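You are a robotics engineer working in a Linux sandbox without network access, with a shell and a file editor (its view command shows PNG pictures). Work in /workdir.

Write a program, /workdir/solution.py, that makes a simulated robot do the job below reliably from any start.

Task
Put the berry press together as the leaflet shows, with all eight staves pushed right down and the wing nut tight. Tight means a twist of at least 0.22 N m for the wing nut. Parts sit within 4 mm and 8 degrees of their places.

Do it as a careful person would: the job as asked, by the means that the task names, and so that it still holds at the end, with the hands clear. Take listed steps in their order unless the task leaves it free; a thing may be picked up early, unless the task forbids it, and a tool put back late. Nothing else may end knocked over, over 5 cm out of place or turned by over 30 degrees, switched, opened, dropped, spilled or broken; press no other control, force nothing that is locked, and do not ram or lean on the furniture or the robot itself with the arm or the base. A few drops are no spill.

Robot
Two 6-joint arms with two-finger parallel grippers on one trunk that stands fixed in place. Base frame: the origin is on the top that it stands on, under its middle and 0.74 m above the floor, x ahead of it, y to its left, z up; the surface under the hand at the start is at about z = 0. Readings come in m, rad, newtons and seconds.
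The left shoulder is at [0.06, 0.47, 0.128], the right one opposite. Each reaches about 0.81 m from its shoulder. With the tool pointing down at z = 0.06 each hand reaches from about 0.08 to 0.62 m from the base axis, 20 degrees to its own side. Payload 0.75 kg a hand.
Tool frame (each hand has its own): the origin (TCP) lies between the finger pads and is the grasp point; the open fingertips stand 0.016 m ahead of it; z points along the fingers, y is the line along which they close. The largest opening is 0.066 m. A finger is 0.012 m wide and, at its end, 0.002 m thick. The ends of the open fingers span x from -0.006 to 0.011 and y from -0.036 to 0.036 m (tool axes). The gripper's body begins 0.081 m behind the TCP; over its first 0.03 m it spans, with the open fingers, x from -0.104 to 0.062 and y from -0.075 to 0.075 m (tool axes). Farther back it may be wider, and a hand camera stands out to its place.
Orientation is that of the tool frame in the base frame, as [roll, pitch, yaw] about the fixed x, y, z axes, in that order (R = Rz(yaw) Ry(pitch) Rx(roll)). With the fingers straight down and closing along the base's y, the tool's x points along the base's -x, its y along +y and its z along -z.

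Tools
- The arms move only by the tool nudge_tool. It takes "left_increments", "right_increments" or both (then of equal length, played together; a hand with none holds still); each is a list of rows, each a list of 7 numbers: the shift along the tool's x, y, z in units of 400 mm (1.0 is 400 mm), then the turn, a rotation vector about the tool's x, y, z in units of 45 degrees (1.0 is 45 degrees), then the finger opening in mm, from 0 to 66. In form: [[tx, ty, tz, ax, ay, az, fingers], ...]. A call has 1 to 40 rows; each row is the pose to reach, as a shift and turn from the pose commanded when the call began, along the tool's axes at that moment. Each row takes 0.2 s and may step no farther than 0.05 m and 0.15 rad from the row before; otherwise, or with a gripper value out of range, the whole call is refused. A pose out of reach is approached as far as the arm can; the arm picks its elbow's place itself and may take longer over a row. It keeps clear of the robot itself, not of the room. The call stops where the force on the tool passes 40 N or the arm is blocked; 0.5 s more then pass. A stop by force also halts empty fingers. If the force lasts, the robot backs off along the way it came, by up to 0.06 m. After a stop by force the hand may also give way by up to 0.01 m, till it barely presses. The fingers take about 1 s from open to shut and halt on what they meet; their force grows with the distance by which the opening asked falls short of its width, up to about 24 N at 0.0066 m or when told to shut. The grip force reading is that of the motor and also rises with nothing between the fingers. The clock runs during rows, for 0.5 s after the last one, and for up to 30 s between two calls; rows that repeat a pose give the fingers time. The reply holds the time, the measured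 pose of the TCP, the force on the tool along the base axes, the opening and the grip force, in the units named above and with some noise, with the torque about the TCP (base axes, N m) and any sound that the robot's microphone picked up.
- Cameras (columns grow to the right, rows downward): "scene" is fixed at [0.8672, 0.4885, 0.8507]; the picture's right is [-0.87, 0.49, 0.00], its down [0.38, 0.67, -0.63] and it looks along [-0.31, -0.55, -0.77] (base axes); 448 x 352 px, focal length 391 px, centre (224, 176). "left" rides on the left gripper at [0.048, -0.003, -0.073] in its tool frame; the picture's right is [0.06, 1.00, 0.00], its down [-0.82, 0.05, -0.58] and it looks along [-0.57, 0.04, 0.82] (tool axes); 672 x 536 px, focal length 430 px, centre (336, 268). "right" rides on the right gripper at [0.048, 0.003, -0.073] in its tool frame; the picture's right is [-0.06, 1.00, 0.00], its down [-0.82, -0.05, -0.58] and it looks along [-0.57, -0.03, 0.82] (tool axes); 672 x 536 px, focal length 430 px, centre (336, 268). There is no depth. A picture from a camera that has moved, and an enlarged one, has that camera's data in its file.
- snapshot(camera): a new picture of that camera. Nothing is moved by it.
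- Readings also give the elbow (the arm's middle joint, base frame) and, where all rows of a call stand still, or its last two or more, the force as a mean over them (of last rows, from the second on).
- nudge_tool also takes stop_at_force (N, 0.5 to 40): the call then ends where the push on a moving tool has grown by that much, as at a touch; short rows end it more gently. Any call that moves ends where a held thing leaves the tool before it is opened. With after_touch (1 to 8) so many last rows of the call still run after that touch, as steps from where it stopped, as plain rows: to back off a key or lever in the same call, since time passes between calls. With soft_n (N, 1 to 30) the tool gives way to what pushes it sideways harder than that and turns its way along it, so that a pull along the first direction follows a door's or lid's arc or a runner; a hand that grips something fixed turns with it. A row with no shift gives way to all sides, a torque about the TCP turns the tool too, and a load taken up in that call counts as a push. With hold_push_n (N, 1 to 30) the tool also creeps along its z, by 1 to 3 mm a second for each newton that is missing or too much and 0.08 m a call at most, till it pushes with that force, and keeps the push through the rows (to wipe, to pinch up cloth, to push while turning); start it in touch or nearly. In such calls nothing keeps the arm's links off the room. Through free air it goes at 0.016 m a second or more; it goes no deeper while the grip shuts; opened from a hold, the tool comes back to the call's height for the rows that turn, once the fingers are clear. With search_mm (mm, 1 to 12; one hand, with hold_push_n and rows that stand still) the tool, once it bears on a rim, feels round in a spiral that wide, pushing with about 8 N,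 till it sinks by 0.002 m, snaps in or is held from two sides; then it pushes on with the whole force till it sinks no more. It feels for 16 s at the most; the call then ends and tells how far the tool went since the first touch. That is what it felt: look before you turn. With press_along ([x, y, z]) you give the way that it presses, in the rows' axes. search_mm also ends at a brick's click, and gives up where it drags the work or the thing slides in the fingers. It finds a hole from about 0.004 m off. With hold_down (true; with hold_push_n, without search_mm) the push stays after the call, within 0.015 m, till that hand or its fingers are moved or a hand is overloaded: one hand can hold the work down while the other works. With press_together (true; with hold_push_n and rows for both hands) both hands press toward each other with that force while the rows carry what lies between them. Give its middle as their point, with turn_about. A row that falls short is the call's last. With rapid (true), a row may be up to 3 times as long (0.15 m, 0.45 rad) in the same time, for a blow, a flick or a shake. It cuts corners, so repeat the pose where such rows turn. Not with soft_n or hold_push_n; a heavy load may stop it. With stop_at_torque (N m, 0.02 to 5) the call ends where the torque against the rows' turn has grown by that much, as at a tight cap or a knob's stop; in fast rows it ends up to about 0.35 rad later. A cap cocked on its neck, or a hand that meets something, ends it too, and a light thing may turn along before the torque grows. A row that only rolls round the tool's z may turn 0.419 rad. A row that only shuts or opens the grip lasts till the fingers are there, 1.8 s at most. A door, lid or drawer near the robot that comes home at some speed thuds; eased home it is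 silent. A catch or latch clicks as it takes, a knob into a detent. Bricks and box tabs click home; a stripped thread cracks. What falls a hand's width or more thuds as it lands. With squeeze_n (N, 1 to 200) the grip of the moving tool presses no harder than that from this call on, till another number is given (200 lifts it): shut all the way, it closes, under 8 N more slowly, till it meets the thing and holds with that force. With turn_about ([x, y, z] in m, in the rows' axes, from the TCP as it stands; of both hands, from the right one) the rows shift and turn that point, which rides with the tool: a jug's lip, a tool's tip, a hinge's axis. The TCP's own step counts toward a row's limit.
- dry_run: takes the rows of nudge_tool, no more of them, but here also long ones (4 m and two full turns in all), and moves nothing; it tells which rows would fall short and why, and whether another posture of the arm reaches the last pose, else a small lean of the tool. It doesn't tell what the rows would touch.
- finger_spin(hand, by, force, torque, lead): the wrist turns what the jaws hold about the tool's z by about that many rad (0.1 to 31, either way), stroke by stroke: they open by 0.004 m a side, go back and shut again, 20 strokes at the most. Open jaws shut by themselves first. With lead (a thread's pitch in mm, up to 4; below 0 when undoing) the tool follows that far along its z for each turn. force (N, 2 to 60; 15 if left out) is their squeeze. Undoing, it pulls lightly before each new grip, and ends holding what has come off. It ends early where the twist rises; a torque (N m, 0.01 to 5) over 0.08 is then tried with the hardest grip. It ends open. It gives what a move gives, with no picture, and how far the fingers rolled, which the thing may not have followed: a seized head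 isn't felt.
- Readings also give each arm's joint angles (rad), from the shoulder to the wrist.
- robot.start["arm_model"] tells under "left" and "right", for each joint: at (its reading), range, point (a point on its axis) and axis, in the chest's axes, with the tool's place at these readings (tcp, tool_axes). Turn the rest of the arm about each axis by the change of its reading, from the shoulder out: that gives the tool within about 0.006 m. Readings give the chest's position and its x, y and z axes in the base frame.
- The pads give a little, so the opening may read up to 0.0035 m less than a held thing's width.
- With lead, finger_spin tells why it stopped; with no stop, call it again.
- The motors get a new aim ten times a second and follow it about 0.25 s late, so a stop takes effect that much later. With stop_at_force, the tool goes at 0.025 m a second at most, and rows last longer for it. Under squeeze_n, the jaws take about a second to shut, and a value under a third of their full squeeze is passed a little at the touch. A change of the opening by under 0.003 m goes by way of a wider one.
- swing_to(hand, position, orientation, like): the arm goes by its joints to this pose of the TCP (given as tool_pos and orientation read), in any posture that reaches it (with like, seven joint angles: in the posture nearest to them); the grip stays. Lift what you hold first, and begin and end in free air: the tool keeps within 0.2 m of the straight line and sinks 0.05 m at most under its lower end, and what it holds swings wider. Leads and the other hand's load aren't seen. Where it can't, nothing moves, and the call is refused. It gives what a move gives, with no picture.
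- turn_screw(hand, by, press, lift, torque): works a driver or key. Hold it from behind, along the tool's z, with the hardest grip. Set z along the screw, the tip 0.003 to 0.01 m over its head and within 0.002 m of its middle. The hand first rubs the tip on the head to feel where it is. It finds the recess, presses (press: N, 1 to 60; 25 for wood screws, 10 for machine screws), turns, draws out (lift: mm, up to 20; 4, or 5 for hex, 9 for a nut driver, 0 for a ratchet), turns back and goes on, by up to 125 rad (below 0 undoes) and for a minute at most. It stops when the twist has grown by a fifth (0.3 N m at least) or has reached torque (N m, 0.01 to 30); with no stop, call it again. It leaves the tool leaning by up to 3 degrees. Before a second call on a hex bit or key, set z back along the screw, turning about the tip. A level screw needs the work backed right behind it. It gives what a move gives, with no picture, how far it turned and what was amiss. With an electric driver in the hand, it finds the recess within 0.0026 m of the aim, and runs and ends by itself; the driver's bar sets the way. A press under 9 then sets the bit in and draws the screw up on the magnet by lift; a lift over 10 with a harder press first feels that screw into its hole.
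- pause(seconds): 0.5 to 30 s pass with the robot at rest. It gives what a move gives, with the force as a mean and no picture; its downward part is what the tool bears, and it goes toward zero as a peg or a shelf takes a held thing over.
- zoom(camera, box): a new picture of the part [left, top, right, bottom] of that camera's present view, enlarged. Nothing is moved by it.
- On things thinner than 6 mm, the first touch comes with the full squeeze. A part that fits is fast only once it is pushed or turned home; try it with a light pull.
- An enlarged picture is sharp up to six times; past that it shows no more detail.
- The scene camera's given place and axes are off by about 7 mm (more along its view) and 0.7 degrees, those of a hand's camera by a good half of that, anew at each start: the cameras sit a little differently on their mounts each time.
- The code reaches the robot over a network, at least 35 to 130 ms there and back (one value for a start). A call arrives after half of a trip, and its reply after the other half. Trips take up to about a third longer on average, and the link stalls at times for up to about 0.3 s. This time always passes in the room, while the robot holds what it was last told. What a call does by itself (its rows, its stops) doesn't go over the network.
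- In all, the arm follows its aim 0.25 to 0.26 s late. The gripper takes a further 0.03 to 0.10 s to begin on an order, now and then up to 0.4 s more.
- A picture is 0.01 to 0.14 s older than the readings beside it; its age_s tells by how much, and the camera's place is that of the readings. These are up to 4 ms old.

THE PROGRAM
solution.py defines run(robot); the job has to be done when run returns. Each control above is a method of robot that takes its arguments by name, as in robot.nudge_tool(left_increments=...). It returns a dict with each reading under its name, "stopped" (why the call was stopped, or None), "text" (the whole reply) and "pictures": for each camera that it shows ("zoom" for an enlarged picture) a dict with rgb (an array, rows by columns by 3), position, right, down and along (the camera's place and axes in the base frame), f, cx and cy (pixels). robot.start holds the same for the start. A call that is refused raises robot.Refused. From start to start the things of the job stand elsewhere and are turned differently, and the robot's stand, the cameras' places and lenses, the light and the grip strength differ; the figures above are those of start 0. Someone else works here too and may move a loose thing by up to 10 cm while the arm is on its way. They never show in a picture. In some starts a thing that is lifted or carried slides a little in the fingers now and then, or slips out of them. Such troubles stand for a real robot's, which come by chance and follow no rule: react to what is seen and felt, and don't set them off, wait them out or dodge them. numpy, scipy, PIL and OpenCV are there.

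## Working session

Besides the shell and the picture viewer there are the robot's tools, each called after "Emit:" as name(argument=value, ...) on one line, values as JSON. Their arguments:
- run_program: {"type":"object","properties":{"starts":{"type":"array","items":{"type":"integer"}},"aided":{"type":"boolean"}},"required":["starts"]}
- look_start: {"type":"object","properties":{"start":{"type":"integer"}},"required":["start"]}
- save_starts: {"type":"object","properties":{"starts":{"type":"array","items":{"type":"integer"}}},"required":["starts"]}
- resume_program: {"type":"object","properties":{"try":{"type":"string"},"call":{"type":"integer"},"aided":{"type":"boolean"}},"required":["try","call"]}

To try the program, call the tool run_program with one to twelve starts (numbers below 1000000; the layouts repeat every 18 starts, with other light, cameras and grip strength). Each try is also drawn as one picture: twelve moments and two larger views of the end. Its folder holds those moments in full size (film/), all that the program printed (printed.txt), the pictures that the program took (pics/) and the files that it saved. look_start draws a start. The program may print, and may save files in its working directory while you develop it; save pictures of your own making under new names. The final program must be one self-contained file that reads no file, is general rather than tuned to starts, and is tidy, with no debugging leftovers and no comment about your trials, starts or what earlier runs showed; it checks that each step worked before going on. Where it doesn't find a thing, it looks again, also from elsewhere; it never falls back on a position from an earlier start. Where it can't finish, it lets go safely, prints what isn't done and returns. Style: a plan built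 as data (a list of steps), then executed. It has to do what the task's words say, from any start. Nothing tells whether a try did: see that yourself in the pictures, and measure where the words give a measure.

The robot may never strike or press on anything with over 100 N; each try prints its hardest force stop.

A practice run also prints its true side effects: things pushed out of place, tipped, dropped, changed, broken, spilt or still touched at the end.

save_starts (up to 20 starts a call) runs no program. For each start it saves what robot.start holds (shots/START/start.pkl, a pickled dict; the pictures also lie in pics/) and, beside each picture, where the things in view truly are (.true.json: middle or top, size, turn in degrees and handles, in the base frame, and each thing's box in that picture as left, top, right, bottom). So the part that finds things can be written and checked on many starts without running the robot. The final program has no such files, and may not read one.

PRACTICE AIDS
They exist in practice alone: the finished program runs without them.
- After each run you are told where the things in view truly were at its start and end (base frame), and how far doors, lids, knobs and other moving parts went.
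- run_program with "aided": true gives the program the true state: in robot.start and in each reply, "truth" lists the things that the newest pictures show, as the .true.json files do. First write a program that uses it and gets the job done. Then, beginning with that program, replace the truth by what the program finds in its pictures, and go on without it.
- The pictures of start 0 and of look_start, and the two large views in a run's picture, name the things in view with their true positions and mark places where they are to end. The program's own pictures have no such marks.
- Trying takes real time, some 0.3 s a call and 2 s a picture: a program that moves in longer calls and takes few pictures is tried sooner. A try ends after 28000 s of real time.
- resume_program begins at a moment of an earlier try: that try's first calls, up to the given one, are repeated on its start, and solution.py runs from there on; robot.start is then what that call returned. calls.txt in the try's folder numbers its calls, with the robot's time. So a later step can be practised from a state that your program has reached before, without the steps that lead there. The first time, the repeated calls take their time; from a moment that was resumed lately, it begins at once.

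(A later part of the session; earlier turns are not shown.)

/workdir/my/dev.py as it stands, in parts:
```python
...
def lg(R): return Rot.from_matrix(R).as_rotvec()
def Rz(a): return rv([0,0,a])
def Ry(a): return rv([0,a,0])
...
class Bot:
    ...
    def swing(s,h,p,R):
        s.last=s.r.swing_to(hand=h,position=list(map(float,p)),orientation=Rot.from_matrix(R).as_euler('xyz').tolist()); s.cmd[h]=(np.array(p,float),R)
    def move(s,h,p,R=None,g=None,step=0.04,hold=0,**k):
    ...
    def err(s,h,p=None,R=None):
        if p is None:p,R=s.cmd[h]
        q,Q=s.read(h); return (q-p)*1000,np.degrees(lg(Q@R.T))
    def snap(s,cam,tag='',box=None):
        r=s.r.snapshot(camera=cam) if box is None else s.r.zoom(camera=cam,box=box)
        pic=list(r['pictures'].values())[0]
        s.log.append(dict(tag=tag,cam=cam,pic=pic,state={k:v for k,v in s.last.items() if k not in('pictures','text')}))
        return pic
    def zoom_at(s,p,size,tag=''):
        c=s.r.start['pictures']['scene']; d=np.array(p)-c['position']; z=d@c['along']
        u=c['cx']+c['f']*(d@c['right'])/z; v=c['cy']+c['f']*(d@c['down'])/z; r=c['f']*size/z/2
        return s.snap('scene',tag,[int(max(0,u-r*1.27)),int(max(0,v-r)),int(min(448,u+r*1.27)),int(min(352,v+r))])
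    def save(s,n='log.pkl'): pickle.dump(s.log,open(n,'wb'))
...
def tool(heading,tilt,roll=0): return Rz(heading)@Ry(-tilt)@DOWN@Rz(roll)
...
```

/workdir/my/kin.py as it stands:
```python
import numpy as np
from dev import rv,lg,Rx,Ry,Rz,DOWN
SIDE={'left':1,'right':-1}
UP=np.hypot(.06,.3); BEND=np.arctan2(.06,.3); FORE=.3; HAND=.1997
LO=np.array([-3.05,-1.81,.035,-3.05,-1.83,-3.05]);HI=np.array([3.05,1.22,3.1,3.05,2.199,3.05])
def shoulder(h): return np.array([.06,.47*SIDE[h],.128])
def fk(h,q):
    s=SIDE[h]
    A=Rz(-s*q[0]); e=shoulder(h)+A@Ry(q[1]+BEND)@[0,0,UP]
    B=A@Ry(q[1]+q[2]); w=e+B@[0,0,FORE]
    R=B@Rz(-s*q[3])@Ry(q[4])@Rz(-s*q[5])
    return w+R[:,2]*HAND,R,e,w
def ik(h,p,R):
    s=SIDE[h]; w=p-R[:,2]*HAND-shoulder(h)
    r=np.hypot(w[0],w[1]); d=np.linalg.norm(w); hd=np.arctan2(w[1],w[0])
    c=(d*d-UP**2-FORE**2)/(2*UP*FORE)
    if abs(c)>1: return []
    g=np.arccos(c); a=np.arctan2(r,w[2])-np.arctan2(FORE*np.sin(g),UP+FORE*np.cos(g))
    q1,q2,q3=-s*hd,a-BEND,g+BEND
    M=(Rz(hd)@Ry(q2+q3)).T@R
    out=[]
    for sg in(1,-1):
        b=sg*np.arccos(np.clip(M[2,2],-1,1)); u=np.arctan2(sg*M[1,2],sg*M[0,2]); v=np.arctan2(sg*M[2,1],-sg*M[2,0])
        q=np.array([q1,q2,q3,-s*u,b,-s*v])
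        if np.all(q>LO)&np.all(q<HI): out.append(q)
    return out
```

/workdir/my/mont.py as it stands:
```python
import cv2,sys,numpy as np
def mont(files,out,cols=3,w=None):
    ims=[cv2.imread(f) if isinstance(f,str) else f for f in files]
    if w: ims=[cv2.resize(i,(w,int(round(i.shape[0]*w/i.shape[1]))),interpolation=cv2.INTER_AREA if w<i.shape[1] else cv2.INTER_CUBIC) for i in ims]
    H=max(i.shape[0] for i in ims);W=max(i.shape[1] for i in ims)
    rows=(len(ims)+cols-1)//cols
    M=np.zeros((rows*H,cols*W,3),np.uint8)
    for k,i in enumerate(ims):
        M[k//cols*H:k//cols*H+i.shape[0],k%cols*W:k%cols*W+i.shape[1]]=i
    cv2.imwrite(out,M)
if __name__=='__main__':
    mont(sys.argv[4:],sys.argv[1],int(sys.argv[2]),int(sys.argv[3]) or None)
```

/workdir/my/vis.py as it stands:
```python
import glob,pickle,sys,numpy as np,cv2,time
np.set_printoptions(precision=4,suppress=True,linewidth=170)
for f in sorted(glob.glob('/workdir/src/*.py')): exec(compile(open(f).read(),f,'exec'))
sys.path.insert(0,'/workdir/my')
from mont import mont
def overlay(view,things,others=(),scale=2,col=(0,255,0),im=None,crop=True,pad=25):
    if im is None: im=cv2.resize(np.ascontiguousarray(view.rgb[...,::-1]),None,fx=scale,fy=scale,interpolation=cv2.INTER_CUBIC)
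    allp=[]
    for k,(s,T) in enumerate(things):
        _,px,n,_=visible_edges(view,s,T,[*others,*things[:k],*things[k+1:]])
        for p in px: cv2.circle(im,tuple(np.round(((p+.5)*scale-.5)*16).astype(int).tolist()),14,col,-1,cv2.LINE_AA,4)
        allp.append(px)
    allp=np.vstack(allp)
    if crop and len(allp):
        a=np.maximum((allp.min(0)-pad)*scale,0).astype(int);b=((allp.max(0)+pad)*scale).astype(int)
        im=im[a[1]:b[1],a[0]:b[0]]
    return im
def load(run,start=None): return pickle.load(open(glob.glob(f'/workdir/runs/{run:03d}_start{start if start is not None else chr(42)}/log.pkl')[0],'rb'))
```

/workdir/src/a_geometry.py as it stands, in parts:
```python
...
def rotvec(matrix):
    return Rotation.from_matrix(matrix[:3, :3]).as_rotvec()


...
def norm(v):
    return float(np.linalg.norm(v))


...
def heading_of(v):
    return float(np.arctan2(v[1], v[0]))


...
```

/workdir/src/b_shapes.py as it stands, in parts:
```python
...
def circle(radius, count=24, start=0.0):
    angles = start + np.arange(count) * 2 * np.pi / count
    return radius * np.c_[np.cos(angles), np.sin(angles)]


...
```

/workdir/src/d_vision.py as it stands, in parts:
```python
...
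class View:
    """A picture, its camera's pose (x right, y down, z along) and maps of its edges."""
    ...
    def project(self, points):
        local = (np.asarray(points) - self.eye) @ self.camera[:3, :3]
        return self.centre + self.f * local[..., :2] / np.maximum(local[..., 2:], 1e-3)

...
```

```bash
cd /workdir/my; cat > t8.py <<'EOF'
from vis import *
import kin
import matplotlib
EOF
python3 -c "import matplotlib; print(matplotlib.__version__)"; cat > t8.py <<'EOF'
from vis import *
import kin
def grav(h,q):
    s=kin.SIDE[h]; p,R,e,w=kin.fk(h,q); A=kin.Rz(-s*q[0]); B=A@kin.Ry(q[1]+q[2]); C=B@kin.Rz(-s*q[3]); sh=kin.shoulder(h)
    ax=[-s*EZ,A[:,1],A[:,1],-s*B[:,2],C[:,1],-s*R[:,2]]; pt=[sh,sh,e,w,w,w]
    return ax,pt,p,R,e,w,sh
for f in sorted(glob.glob('/workdir/runs/0[01][09]_start*/moves.pkl')):
    L=pickle.load(open(f,'rb'))
    for h in('left','right'):
        M=[l for l in L if l['h']==h]
        print(f,h, np.mean([l['real'] for l in M]))
        if '_start2' in f and h=='right':
          for a,b in zip(M[:25],M[1:26]):
            print(b['tag'],b['hold'],'dcmd',((b['cmd']-a['cmd'])*1000).round(0),'lag',((b['q']-b['cmd'])*1000).round(0),np.round(b['f'],0))
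EOF
python3 t8.py
```

```text
/workdir/runs/009_start2/moves.pkl left 1.0654937856727176
/workdir/runs/009_start2/moves.pkl right 1.065514733393987
wait 3 dcmd [0. 0. 0. 0. 0. 0.] lag [ 1. 24. -4.  5. 10. -8.] [8. 4. 3.]
0.02 0 dcmd [-21.  31. -87.  43.  56. -40.] lag [  5.   0.  26.  -8. -13.   7.] [-9. -2. -5.]
0.01 0 dcmd [-29. -25.  45.  48. -23. -67.] lag [ 2. 23.  2. -7. -0.  4.] [10.  4.  4.]
0.005 0 dcmd [  7.  -1. -13.  -8.  11.  17.] lag [-4. 24. 15. -1.  3.  3.] [ 1.  0. -7.]
0.003 0 dcmd [-7. -4. -1.  6. 13. -7.] lag [ 5. 24. 14. -7. -5. 10.] [ 2.  1. -5.]
0.002 0 dcmd [ 4.  7. -6. -4.  2.  5.] lag [ 1. 15. 16. -1. -2. -5.] [-3.  0. -6.]
0.001 0 dcmd [-1.  2. -3. -1.  1. -2.] lag [ 2. 13. 18.  1. -3. -5.] [-3. -1. -5.]
big 2 dcmd [-381.  514. -608. -233.  316.  525.] lag [ 1.  8. 18.  3. -7. -1.] [-15.   1.  -4.]
wait 3 dcmd [0. 0. 0. 0. 0. 0.] lag [ 1. 10. 18.  3. -7. -1.] [-12.   1.  -4.]
0.02 2 dcmd [-21.  78. -87.  57.  34. -30.] lag [-1.  9. 16.  1. -4. -1.] [-17.   2.  -4.]
0.01 2 dcmd [ -5. -14.  53.  -5. -42. -13.] lag [ 2. 23.  3.  6.  2.  3.] [12. -1.  2.]
0.005 2 dcmd [ -8.   8.  -2.   5.  -9. -10.] lag [ 2. 15.  5.  1.  8.  7.] [-2.  2.  1.]
0.003 2 dcmd [  2. -10.  21.  -4. -11.   5.] lag [ 1. 25. -9.  5. 12.  2.] [10. -1.  4.]
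0.002 2 dcmd [-4. -1. -1.  1.  0. -7.] lag [ 0. 26. -7.  3. 12. -4.] [ 9. -2.  3.]
0.001 2 dcmd [ 0.  1.  2.  1. -5. -1.] lag [  0.  25. -10.   3.  14.  -3.] [ 8. -1.  3.]
big 4 dcmd [  138.  -975.  1062.    67.  -325. -1920.] lag [-4. 16.  3.  1.  2.  3.] [8. 0. 3.]
wait 3 dcmd [0. 0. 0. 0. 0. 0.] lag [-4. 16.  3.  1. -0.  3.] [ 8. -0.  3.]
0.02 0 dcmd [ 39.  51.  20. -74. -78.  23.] lag [ -6.   5.  -4.  10.   9. -10.] [ 1. -1.  5.]
0.01 0 dcmd [ 36.  -2. -32. -30.  73.  28.] lag [-5.  9. 15.  4. -5. -7.] [-5. -1. -5.]
0.005 0 dcmd [-32.  22. -17.  51.   5. -57.] lag [  6.   0.  18. -12.  -4.   6.] [-7.  1. -5.]
0.003 0 dcmd [ 6. -8.  4. -4.  8. 11.] lag [-0.  8. 14. -7. -1.  4.] [-1. -1. -4.]
0.002 0 dcmd [-1. -2.  3. -2.  4. -4.] lag [ 1. 10. 10. -5. -5.  8.] [ 4. -0. -1.]
0.001 0 dcmd [-1. -2.  4. -3. -4.  1.] lag [ 2. 12.  7. -3. -2.  5.] [6. 1. 1.]
big 0 dcmd [-224.  349. -368.   48.  239. 1473.] lag [ 4.  5. 14. -2.  1. -2.] [-9.  0. -4.]
wait 3 dcmd [0. 0. 0. 0. 0. 0.] lag [ 4.  7. 10. -2.  3. -2.] [-8.  1. -4.]
/workdir/runs/009_start7/moves.pkl left 1.018338097466363
/workdir/runs/009_start7/moves.pkl right 1.0183613664574094
/workdir/runs/010_start12/moves.pkl left 1.3571906454033322
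/workdir/runs/010_start12/moves.pkl right 1.3572037948502436Traceback (most recent call last):
  File "<string>", line 1, in <module>
    import matplotlib; print(matplotlib.__version__)
    ^^^^^^^^^^^^^^^^^
ModuleNotFoundError: No module named 'matplotlib'
```

```bash
cd /workdir/my; cat > t8.py <<'EOF'
from vis import *
import kin
from scipy.optimize import least_squares
def feats(h,q):
    s=kin.SIDE[h]; p,R,e,w=kin.fk(h,q); A=kin.Rz(-s*q[0]); B=A@kin.Ry(q[1]+q[2]); C=B@kin.Rz(-s*q[3]); sh=kin.shoulder(h)
    ax=[-s*EZ,A[:,1],A[:,1],-s*B[:,2],C[:,1],-s*R[:,2]]
    links=[e-sh,w-e,p-w,R[:,0]*.1]
    first=[0,0,1,2,2,2]
    return np.array([[np.cross(l,-EZ)@a*(k>=f) for k,l in enumerate(links)] for a,f in zip(ax,first)])
im=np.full((3*260,6*260,3),255,np.uint8)
for r,f in enumerate(sorted(glob.glob('/workdir/runs/0[01][09]_start*/moves.pkl'))):
    L=pickle.load(open(f,'rb'))
    for h in('left','right'):
        M=[l for l in L if l['h']==h]
        F=np.array([feats(h,b['cmd']) for b in M[1:]]); pre=np.array([a['q']-b['cmd'] for a,b in zip(M,M[1:])]); post=np.array([b['q']-b['cmd'] for b in M[1:]])
        hold=np.array([b['hold'] for b in M[1:]]); big=np.array([b['tag']=='big' for b in M[1:]]); ok=np.array([b['tag'] not in('big','wait') for b in M[1:]])
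        o=[]
        for j in range(6):
            def model(x):
                g=F[:,j]@x[:4]+x[6]; u=pre[:,j]-g
                return g,u,g+np.where(hold>0,x[5],x[4])*np.tanh(u*x[7]/np.where(hold>0,x[5],x[4]))
            s=least_squares(lambda x:np.r_[(model(x)[2]-post[:,j])[ok]*1000,x[:4]*20],[0,0,0,0,.008,.008,0,.8],loss='soft_l1')
            g,u,m=model(s.x)
            print(r,h[0],j,(s.x[:7]*1000).round(1),s.x[7].round(2),'rms %.1f'%(np.std((m-post[:,j])[ok])*1000),'big %.1f'%(np.std((g-post[:,j])[big])*1000))
            for a,b,hh,bg in zip(u,post[:,j]-g,hold,big):
                if not bg: cv2.circle(im,(int(j*260+130+np.clip(a*2500,-125,125)),int(r*260+130-b*7000)),2,(0,0,255) if hh else (255,0,0),-1)
cv2.imwrite('a.png',im)
EOF
python3 t8.py
```

```text
0 l 0 [ 0.   0.   0.   0.   4.9  3.  -1. ] 1.12 rms 2.4 big 2.5
0 l 1 [ 63.7   7.2 -30.2  38.   12.7   9.9  11.9] 1.16 rms 1.3 big 11.0
0 l 2 [  0.   20.3  26.5 -28.3   8.5   9.4  -1.7] 1.22 rms 2.2 big 8.7
0 l 3 [  0.    0.    6.  -41.6  -3.2   3.5   0.3] 1.07 rms 2.7 big 4.3
0 l 4 [  0.    0.    8.4 -19.6   4.8   4.6  -0.5] 1.28 rms 3.0 big 3.6
0 l 5 [ 0.   0.   0.  49.4  5.5  5.2  0.1] 1.11 rms 3.3 big 5.4
0 r 0 [ 0.   0.   0.   0.  -3.7 -2.9 -0.2] 1.13 rms 1.6 big 3.5
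0 r 1 [ 44.2 -40.7  -1.5  55.6  11.8  12.2  30. ] 1.12 rms 1.8 big 11.5
0 r 2 [  0.  -30.6 -16.6 -79.8  11.9   9.1  11. ] 1.12 rms 3.3 big 9.2
0 r 3 [ 0.   0.  30.8 -9.7  6.7 -3.3 -0.4] 0.89 rms 2.2 big 4.6
0 r 4 [ 0.   0.  11.  22.4  6.7  6.2  3.2] 1.02 rms 3.5 big 3.9
0 r 5 [  0.    0.    0.  -67.5   4.3  -2.5  -1.2] 1.27 rms 3.3 big 5.5
1 l 0 [ 0.   0.   0.   0.   4.3  3.4 -0.7] 1.25 rms 2.4 big 3.0
1 l 1 [ 10.6  -4.4 -55.8  17.5  16.4   9.9  22.2] 1.09 rms 1.9 big 11.5
1 l 2 [  0.  -11.3 -15.5  -1.5   8.6   7.8  10.3] 0.93 rms 2.4 big 7.4
1 l 3 [  0.    0.  138.9  16.5   5.4   2.7   1.5] 1.35 rms 2.9 big 2.5
1 l 4 [  0.    0.   31.4 -27.4   4.    4.9  -1.8] 0.97 rms 2.4 big 3.7
1 l 5 [   0.     0.     0.  -123.3    6.6    5.5   -1.4] 0.98 rms 4.0 big 4.9
1 r 0 [ 0.   0.   0.   0.   3.7 -2.9  0.2] 1.1 rms 1.7 big 3.3
1 r 1 [  1.2 -20.7 -95.1  89.   13.8  11.4  35.9] 1.05 rms 1.8 big 12.3
1 r 2 [   0.    15.2   35.1 -142.     7.     9.6  -12.7] 0.97 rms 3.5 big 8.4
1 r 3 [  0.    0.    8.7 -19.3   5.4  -3.1  -0.3] 0.72 rms 2.4 big 4.9
1 r 4 [  0.    0.   16.9 135.    4.9   7.2  12.4] 1.09 rms 2.6 big 5.2
1 r 5 [ 0.   0.   0.  43.   6.6 -3.4 -0.3] 0.74 rms 3.5 big 2.6
2 l 0 [ 0.   0.   0.   0.  -2.8  4.   1.1] 1.05 rms 2.9 big 1.6
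2 l 1 [ 25.4  -5.6  43.2 -17.8  10.8   8.5  10. ] 1.03 rms 2.4 big 9.3
2 l 2 [  0.   10.1 -63.7  -6.5   8.8   8.    9.1] 1.08 rms 3.8 big 6.8
2 l 3 [  0.    0.  107.2  30.9   5.5   5.   -2.7] 1.21 rms 2.6 big 3.7
2 l 4 [ 0.   0.  76.5 17.9  5.8  9.4 -4.3] 0.53 rms 3.6 big 3.4
2 l 5 [0.  0.  0.  0.8 4.3 5.3 1.2] 1.37 rms 4.1 big 2.5
2 r 0 [ 0.   0.   0.   0.   3.9  2.6 -0.2] 0.76 rms 2.3 big 2.6
2 r 1 [ 50.1  21.3 110.4  41.6  12.2  10.5  -0.3] 1.1 rms 1.6 big 11.3
2 r 2 [   0.   -18.5 -125.   -67.2   12.8    7.2   16.3] 0.94 rms 2.5 big 8.0
2 r 3 [ 0.   0.  83.4 -4.7  1.4  2.9  0.3] 1.13 rms 3.1 big 2.6
2 r 4 [ 0.   0.  50.7 32.9  4.8  4.7  1.2] 0.88 rms 3.2 big 5.3
2 r 5 [  0.    0.    0.  -19.1   8.    4.3  -1.1] 0.56 rms 4.5 big 3.7
```

View /workdir/my/a.png

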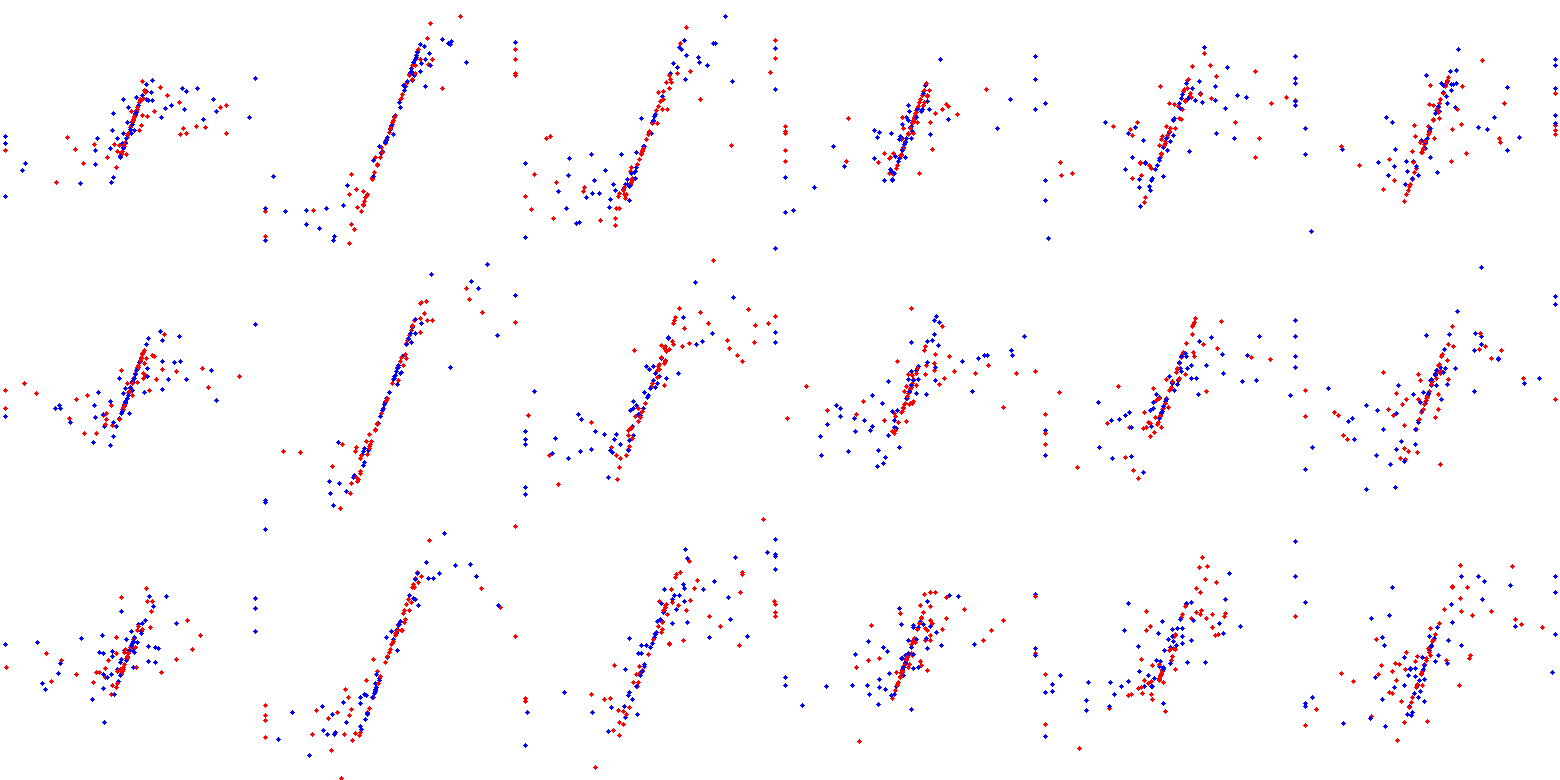

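```bash
cd /workdir; cat > solution.py <<'EOF'
import sys; sys.path.insert(0,'/workdir/my')
from dev import *
import kin, os, re
def run(robot):
    b=Bot(robot); h='right'
    def ik(h,p,R): return [q for q in kin.ik(h,np.array(p),R) if q[4]>0][0]
    C={}
    def go(h,qs,g=66,**k):
        p0,R0,_,_=kin.fk(h,C[h]); rows=[]
        for q in qs:
            p,R,_,_=kin.fk(h,q); rows.append([*(R0.T@(p-p0)/.4).tolist(),*(lg(R0.T@R)/(np.pi/4)).tolist(),g])
        r=robot.nudge_tool(**{h+'_increments':rows},**k); C[h]=qs[-1]; b.last=r
        return np.delete(r[h+'_joint angles'],2)
    rng=np.random.default_rng(0)
    C[h]=ik(h,[.42,-.2,.22],tool(.6,0,0)); b.swing(h,*kin.fk(h,C[h])[:2])
    for name,nrow,dl,hold in(('fast',1,.025,1),('slow',6,.025,1),('slowshort',5,.012,0)):
      for p,roll in(([.42,-.2,.2],0),([.39,-.22,.19],1.2)):
        Q=ik(h,p,tool(.6,0,roll)); s=np.sign(ik(h,np.array(p)-[0,0,.01],tool(.6,0,roll))-Q); s[[0,3,5]]=[1,1,1]
        cmd=Q.copy()
        for it in range(6):
            back=cmd-s*(dl+np.array([.006,.02,.016,.008,.008,.008]))
            n=int(np.abs(back-C[h]).max()/.06)+1
            q=go(h,[C[h]+(back-C[h])*k/n for k in range(1,n+1)]+[back]+[back+(cmd-back)*k/nrow for k in range(1,nrow+1)]+[cmd]*hold)
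            print(name,((q-Q)*1000).round(0),((kin.fk(h,q)[0]-p)*1000).round(1),((cmd-Q)*1000).round(0) if it==5 else '')
            cmd=cmd-(q-Q)*(1 if it<2 else .6)
    zl=np.array([.3,-.7071,-.64]); zl/=np.linalg.norm(zl); zr=zl*[1,-1,1]; w=np.cross(zl,zr); w/=np.linalg.norm(w); zr=np.cross(w,zl)
    P=np.array([.42,.03,.30])
    RL=[np.c_[np.cross(y,zl),y,zl] for y in(w,-w)]; RL=[R for R in RL if R[:,0]@zr<0][0]
    RR=[np.c_[np.cross(y,zr),y,zr] for y in(zl,-zl)]
    print([kin.ik('right',P,R) for R in RR],kin.ik('left',P,RL))
    RR=min(RR,key=lambda R:abs(ik('right',P,R)[5]) if kin.ik('right',P,R) else 9)
    b.swing('right',P-zr*.13,RR); b.swing('left',P,RL); b.move('left',P,g=28,hold=3)
    for d in(.09,.07,.055,.045):
        r=b.move('right',P-zr*d,g=30,hold=2); print(d,*b.err('right'),*b.err('left'),r['stopped'],r['text'][:150] if d==.045 else '')
    b.snap('right');b.snap('left');b.zoom_at(P+[0,0,.05],.4); b.save()
EOF
```

```text
(no output)
```

Emit:
run_program(starts=[16])

```text
start 16: the program ran to its end; ended at 102 s after 47 calls; force stops 0; side effects: none; picture: runs/011_start16/film.png
truly, at the start (base frame, m): press pan middle [0.596, -0.038, 0.1], turned -88.0 degrees; stave cage middle [0.55, -0.489, 0.04], turned -25.0 degrees; oak stave middle [0.525, 0.105, 0.02], turned -179.0 degrees; oak stave middle [0.525, 0.167, 0.02], turned -179.0 degrees; oak stave middle [0.525, 0.229, 0.02], turned -179.0 degrees; oak stave middle [0.525, 0.291, 0.02], turned -179.0 degrees; oak stave middle [0.405, 0.105, 0.02], turned -179.0 degrees; oak stave middle [0.405, 0.167, 0.02], turned -179.0 degrees; oak stave middle [0.405, 0.229, 0.02], turned -179.0 degrees; oak stave middle [0.405, 0.291, 0.02], turned -179.0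 degrees; drain tube middle [0.321, -0.318, 0.013], turned 92.0 degrees; pressing plate middle [0.385, -0.477, 0.027], turned -11.0 degrees; pressing block middle [0.639, -0.329, 0.022], turned -25.0 degrees; pressing block middle [0.417, -0.176, 0.022], turned -97.0 degrees; thrust collar middle [0.57, 0.358, 0.019], turned 115.0 degrees; wing nut middle [0.654, 0.197, 0.028], turned 112.0 degrees
truly, at the end (base frame, m): press pan middle [0.596, -0.038, 0.1], turned -88.0 degrees; stave cage middle [0.55, -0.489, 0.04], turned -25.0 degrees; oak stave middle [0.525, 0.105, 0.02], turned -179.0 degrees; oak stave middle [0.525, 0.167, 0.02], turned -179.0 degrees; oak stave middle [0.525, 0.229, 0.02], turned -179.0 degrees; oak stave middle [0.525, 0.291, 0.02], turned -179.0 degrees; oak stave middle [0.405, 0.105, 0.02], turned -179.0 degrees; oak stave middle [0.405, 0.167, 0.02], turned -179.0 degrees; oak stave middle [0.405, 0.229, 0.02], turned -179.0 degrees; oak stave middle [0.405, 0.291, 0.02], turned -179.0 degrees; drain tube middle [0.321, -0.318, 0.013], turned 92.0 degrees; pressing plate middle [0.385, -0.477, 0.027], turned -11.0 degrees; pressing block middle [0.639, -0.329, 0.022], turned -25.0 degrees; pressing block middle [0.417, -0.176, 0.022], turned -97.0 degrees; thrust collar middle [0.57, 0.358, 0.019], turned 115.0 degrees; wing nut middle [0.654, 0.197, 0.028], turned 112.0 degrees
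3. -4.] [0.6 0.  0.2] 
fast [-0.  1.  0.  2. -2. -0.] [ 0.1  0.4 -0.4] 
fast [-0. -0.  0.  0. -2.  2.] [ 0.3  0.  -0. ] 
fast [-0.  1. -3.  0. -2.  2.] [0.9 0.5 0.5] [ 1. -4.  0.  2. -4.  3.]
slow [-3. 31.  0. -2.  4. -4.] [  1.8  -0.6 -14. ] 
slow [  0.   6. -10.  -3.   7.   5.] [0.9 0.2 0.3] 
slow [-2. -3.  4.  2. -3. -7.] [-0.3 -0.5  0.1] 
slow [ 2. -3.  4. -2. -3.  3.] [-0.9  0.3  0.1] 
slow [ 0.  1. -2. -2.  0. -2.] [0.4 0.1 0.1] 
slow [ 2. -1.  2.  0. -1.  0.] [-1.   0.7 -0.2] [  1. -33.   5.   6.  -8.   1.]
slow [-2.  5. -3.  0.  3. -4.] [ 0.8 -0.6 -1.2] 
slow [-2. -0.  2.  2.  1.  2.] [-0.3 -0.9 -0.6] 
slow [ 5. -2.  6. -7. -6.  3.] [-0.7  0.2 -1. ] 
slow [ 1.  3. -7.  2.  3. -2.] [0.4 1.1 0.8] 
slow [ 3. -0. -1. -5.  1.  5.] [-0.2  0.   0.3] 
slow [-2. -0.  0.  3. -2. -5.] [ 0.4 -0.2 -0. ] [-0. -5.  0.  4. -4. -0.]
slowshort [-3. 29.  4. -3.  0. -4.] [  1.8  -0.8 -14.3] 
slowshort [ 0.  3. -9.  0.  7.  1.] [0.2 0.4 1.3] 
slowshort [ 0. -1.  4. -2. -3. -2.] [-0.2 -0.4 -0.8] 
slowshort [-3.  4. -7.  3.  5. -2.] [ 0.7 -0.1  0.3] 
slowshort [ 2.  1.  4. -5. -1.  5.] [-0.6 -0.3 -1.7] 
slowshort [-2. -1.  0.  7. -3. -4.] [-0.1  0.8  0.4] [  2. -34.   3.   5.  -9.   1.]
slowshort [-0.  7. -5. -3.  5. -4.] [ 0.7 -0.4 -1.4] 
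slowshort [-2. -0.  0.  0.  1. -2.] [ 0.3 -1.  -0. ] 
slowshort [ 1. -0. -1. -2.  1.  5.] [-0.  -0.2  0.3] 
slowshort [-0.  1.  0.  2. -2. -4.] [ 0.1  0.4 -0.4] 
slowshort [ 1. -2.  4.  0. -2. -0.] [-0.8 -0.2 -0.4] 
slowshort [-0.  1. -1.  2. -1.  2.] [ 0.1  0.4 -0.1] [ 2. -5.  1.  3. -5.  7.]
[[array([ 0.8744,  0.3971,  1.0183,  0.2906,  0.8932, -2.5338]), array([ 0.8744,  0.3971,  1.0183, -2.851 , -0.8932,  0.6078])], [array([0.8744, 0.3971, 1.0183, 0.2906, 0.8932, 0.6078]), array([ 0.8744,  0.3971,  1.0183, -2.851 , -0.8932, -2.5338])]] [array([0.7832, 0.2204, 1.283 , 0.399 , 0.8407, 2.0274]), array([ 0.7832,  0.2204,  1.283 , -2.7426, -0.8407, -1.1142])]
0.09 [  0.3161  -0.5728 -10.6343] [-1.183   1.1028 -0.0462] [-0.3 -0.3 -7.1] [ 0.8153  0.6109 -0.2489] None 
0.07 [ -0.4875  -1.4122 -11.2267] [-1.2883  1.2169 -0.0926] [-0.3 -0.3 -7.2] [ 0.8147  0.6118 -0.1344] None 
0.055 [ -0.2902  -1.6167 -11.321 ] [-1.2883  1.2169 -0.0926] [-0.3 -0.3 -7.4] [ 0.8488  0.6932 -0.2073] None 
0.045 [  0.608   -0.9864 -12.2172] [-1.2883  1.2169 -0.0926] [-0.1 -0.3 -7.5] [ 0.8488  0.6932 -0.2073] None t: 101.1
left_tool_pos: [0.4199, 0.0297, 0.2925]
left_orientation: [-2.578, -0.686, -1.962]
left_contact_force: [-4.2, 3.5, -1.2]
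left_mean force: [-4
```

```bash
cd /workdir; head -12 runs/011_start16/printed.txt; python3 my/mont.py my/a.png 3 560 $(ls runs/011_start16/pics/0[1-9]*.png); ls runs/011_start16/pics; tail -5 runs/011_start16/calls.txt | cut -c1-400
```

```text
fast [-2. 32. -2.  0.  7. -4.] [  1.2   0.  -13.8] 
fast [ 0.  1. -2. -3. -3.  0.] [1.  0.3 0.1] 
fast [0. 1. 0. 0. 0. 0.] [-0.2  0.1 -0.5] 
fast [ 0.  1.  0. -3.  2.  1.] [-0.1 -0.6 -0.5] 
fast [ 0. -4.  4.  0. -3.  3.] [-0.6 -0.2  0.6] 
fast [ 0.  4. -7.  0.  5.  0.] [0.3 0.5 0.3] [  0. -31.   0.   5.  -4.  -0.]
fast [-2.  7.  4. -3. -1. -4.] [ 0.6 -1.5 -4.1] 
fast [ 3. -4. -3. -2.  5.  3.] [-1.   0.1  2.5] 
fast [-2.  3. -5.  3.  3. -4.] [0.6 0.  0.2] 
fast [-0.  1.  0.  2. -2. -0.] [ 0.1  0.4 -0.4] 
fast [-0. -0.  0.  0. -2.  2.] [ 0.3  0.  -0. ] 
fast [-0.  1. -3.  0. -2.  2.] [0.9 0.5 0.5] [ 1. -4.  0.  2. -4.  3.]
000_left.json
000_left.png
000_right.json
000_right.png
000_scene.json
000_scene.png
058_right.json
058_right.png
059_left.json
059_left.png
060_zoom.json
060_zoom.png
43 99.9 s nudge_tool
44 101.1 s nudge_tool
45 101.2 s snapshot
46 101.3 s snapshot
47 101.5 s zoom
```

View /workdir/my/a.png

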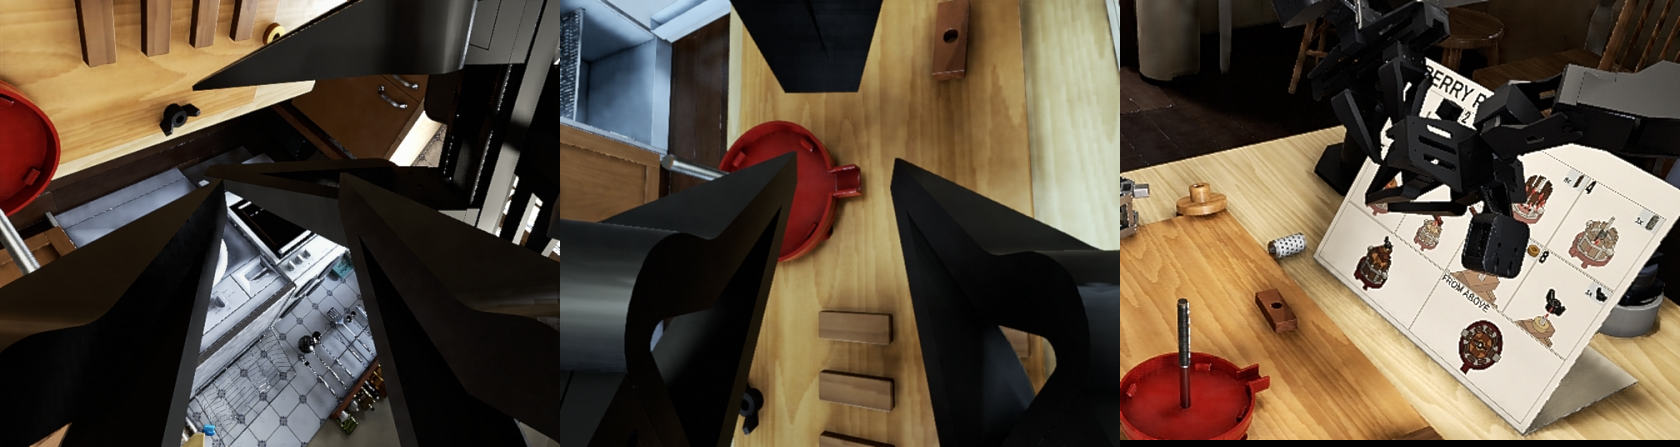

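```bash
cd /workdir/my; cat > t9.py <<'EOF'
from vis import *
import kin
im=np.full((3*260,6*260,3),255,np.uint8)
for r,f in enumerate(sorted(glob.glob('/workdir/runs/0[01][09]_start*/moves.pkl'))):
    L=pickle.load(open(f,'rb'))
    for h in('left','right'):
        M=[l for l in L if l['h']==h]; X=[];Y=[]
        for a,b in zip(M,M[1:]):
            p,R,_,_=kin.fk(h,b['cmd']); A=rot(EZ*heading_of(p-kin.shoulder(h)))
            def lag(l): return np.r_[A.T@(l['p']-p),A.T@rotvec(Rotation.from_euler('xyz',l['o']).as_matrix()@R.T)]*1000
            pre,post=lag(a),lag(b)
            if b['tag']=='big': X.append([np.hypot(*(p-kin.shoulder(h))[:2]),p[2]*1000-a['p'][2]*1000,*post]); continue
            for j in range(6): cv2.circle(im,(int(j*260+130+np.clip(pre[j]*(5 if j<3 else 3),-125,125)),int(r*260+130-post[j]*(6 if j<3 else 3))),2,(0,0,255) if b['hold'] else (255,0,0),-1)
        if r==0: print(np.array(X).round(2))
for r in range(3):
    cv2.line(im,(0,r*260+130),(1560,r*260+130),(0,200,0))
for j in range(6): cv2.line(im,(j*260+130,0),(j*260+130,780),(0,200,0))
cv2.imwrite('a.png',im)
EOF
python3 t9.py
```

```text
[[  0.37  -0.75  -3.01   1.05  -5.45   3.94  16.06  -3.1 ]
 [  0.32  50.98   1.5    0.74  -4.88   1.    18.02   0.06]
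 [  0.32 -60.16   0.61   0.62   0.56  -2.61  -3.47  -0.35]
 [  0.55  78.73  -2.03   1.3   -9.53  -1.42  22.55  -2.68]
 [  0.42 -46.18   0.76  -1.37  -9.92   1.47  29.91  -2.93]
 [  0.48  54.26  -1.78  -0.89  -8.36   1.36  17.59   1.88]
 [  0.31  -6.67   2.15  -0.3   -6.23   1.54  16.95   3.11]
 [  0.35 -41.95  -2.65   0.57  -6.15   2.29  17.19   6.24]]
[[  0.54 -32.86  -2.9    0.56 -11.34  -0.2   22.     3.3 ]
 [  0.31  60.95   0.41  -1.02  -6.05   3.33  17.96  -6.42]
 [  0.38   1.01  -3.91   1.14  -6.41  -3.71  19.79   6.91]
 [  0.5   79.36   0.13  -0.83  -8.36   3.64  22.1    2.96]
 [  0.41  15.87   2.68  -0.4  -10.27   6.79  29.4   -9.51]
 [  0.36  31.78   2.02   0.35  -6.58  -2.82  16.57  -2.4 ]
 [  0.51  10.45  -0.97  -0.33  -8.75   2.89  21.22   2.3 ]
 [  0.33 -49.83   2.72  -0.27  -5.47  -2.03  16.33   0.12]]
```

View /workdir/my/a.png

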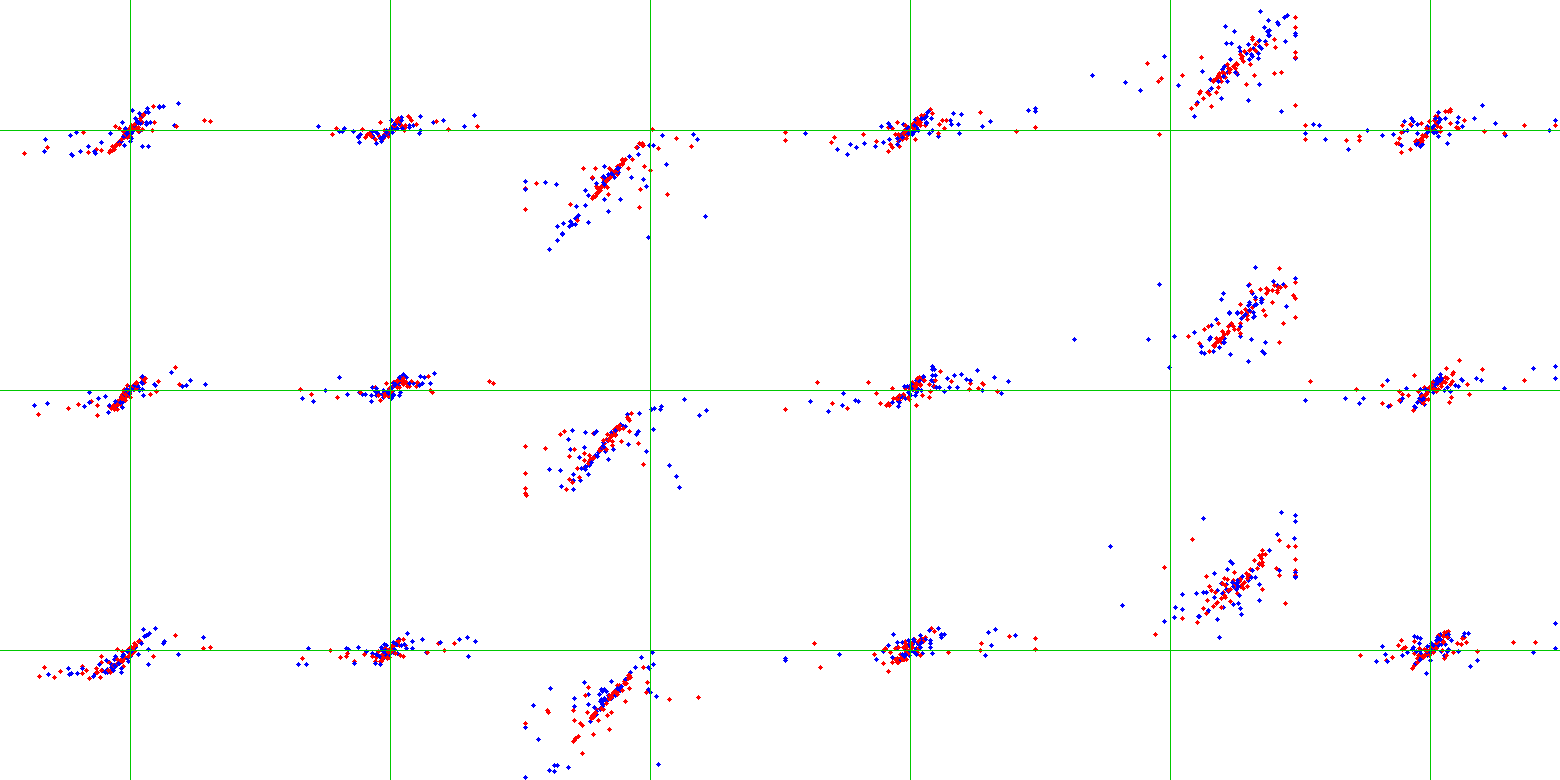

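```bash
cd /workdir/my; cat > t10.py <<'EOF'
from vis import *
out=[]
for st in range(18):
    L=load(9 if st<9 else 10,st); d=pickle.load(open(f'../shots/{st}/start.pkl','rb')); c=d['pictures']['scene']
    M=cv2.resize(np.asarray(c['rgb']),None,fx=4,fy=4,interpolation=cv2.INTER_CUBIC)
    for l in L:
        i,j=l['tag']; p=l['pic']; M[j*352:j*352+352,i*448:i*448+448]=p['rgb']
        if st==0: print(l['tag'],p['rgb'].shape,p['f']/c['f'],p['cx']+448*i,p['cy']+352*j,np.abs(np.array(p['along'])-c['along']).max())
    cv2.imwrite(f'../shots/{st}/mosaic.png',M[...,::-1])
    v=View(dict(c,rgb=M,f=c['f']*4,cx=c['cx']*4,cy=c['cy']*4))
    X,Y=np.meshgrid(np.arange(0.1,0.95,.002),np.arange(.8,-.85,-.002))
    px=v.project(np.stack([X,Y,X*0+.014],-1)).astype(np.float32)
    top=cv2.remap(M[...,::-1],px[...,0],px[...,1],cv2.INTER_LINEAR)
    for x in np.arange(.2,.95,.1): cv2.line(top,(int((x-.1)/.002+.5),0),(int((x-.1)/.002+.5),900),(0,255,0),1)
    for y in np.arange(-.8,.8,.1): cv2.line(top,(0,int((.8-y)/.002+.5)),(500,int((.8-y)/.002+.5)),(0,255,0) if abs(y)>.01 else (0,0,255),1)
    out.append(top)
mont(out,'a.png',9,220)
EOF
python3 t10.py
```

```text
(1, 0) (352, 448, 3) 4.0 896.0 704.0 0.0
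(2, 0) (352, 448, 3) 4.0 896.0 704.0 0.0
(0, 1) (352, 448, 3) 4.0 896.0 704.0 0.0
(1, 1) (352, 448, 3) 4.0 896.0 704.0 0.0
(2, 1) (352, 448, 3) 4.0 896.0 704.0 0.0
(3, 1) (352, 448, 3) 4.0 896.0 704.0 0.0
(1, 2) (352, 448, 3) 4.0 896.0 704.0 0.0
(2, 2) (352, 448, 3) 4.0 896.0 704.0 0.0
(3, 2) (352, 448, 3) 4.0 896.0 704.0 0.0
(1, 3) (352, 448, 3) 4.0 896.0 704.0 0.0
(2, 3) (352, 448, 3) 4.0 896.0 704.0 0.0
(3, 3) (352, 448, 3) 4.0 896.0 704.0 0.0
```

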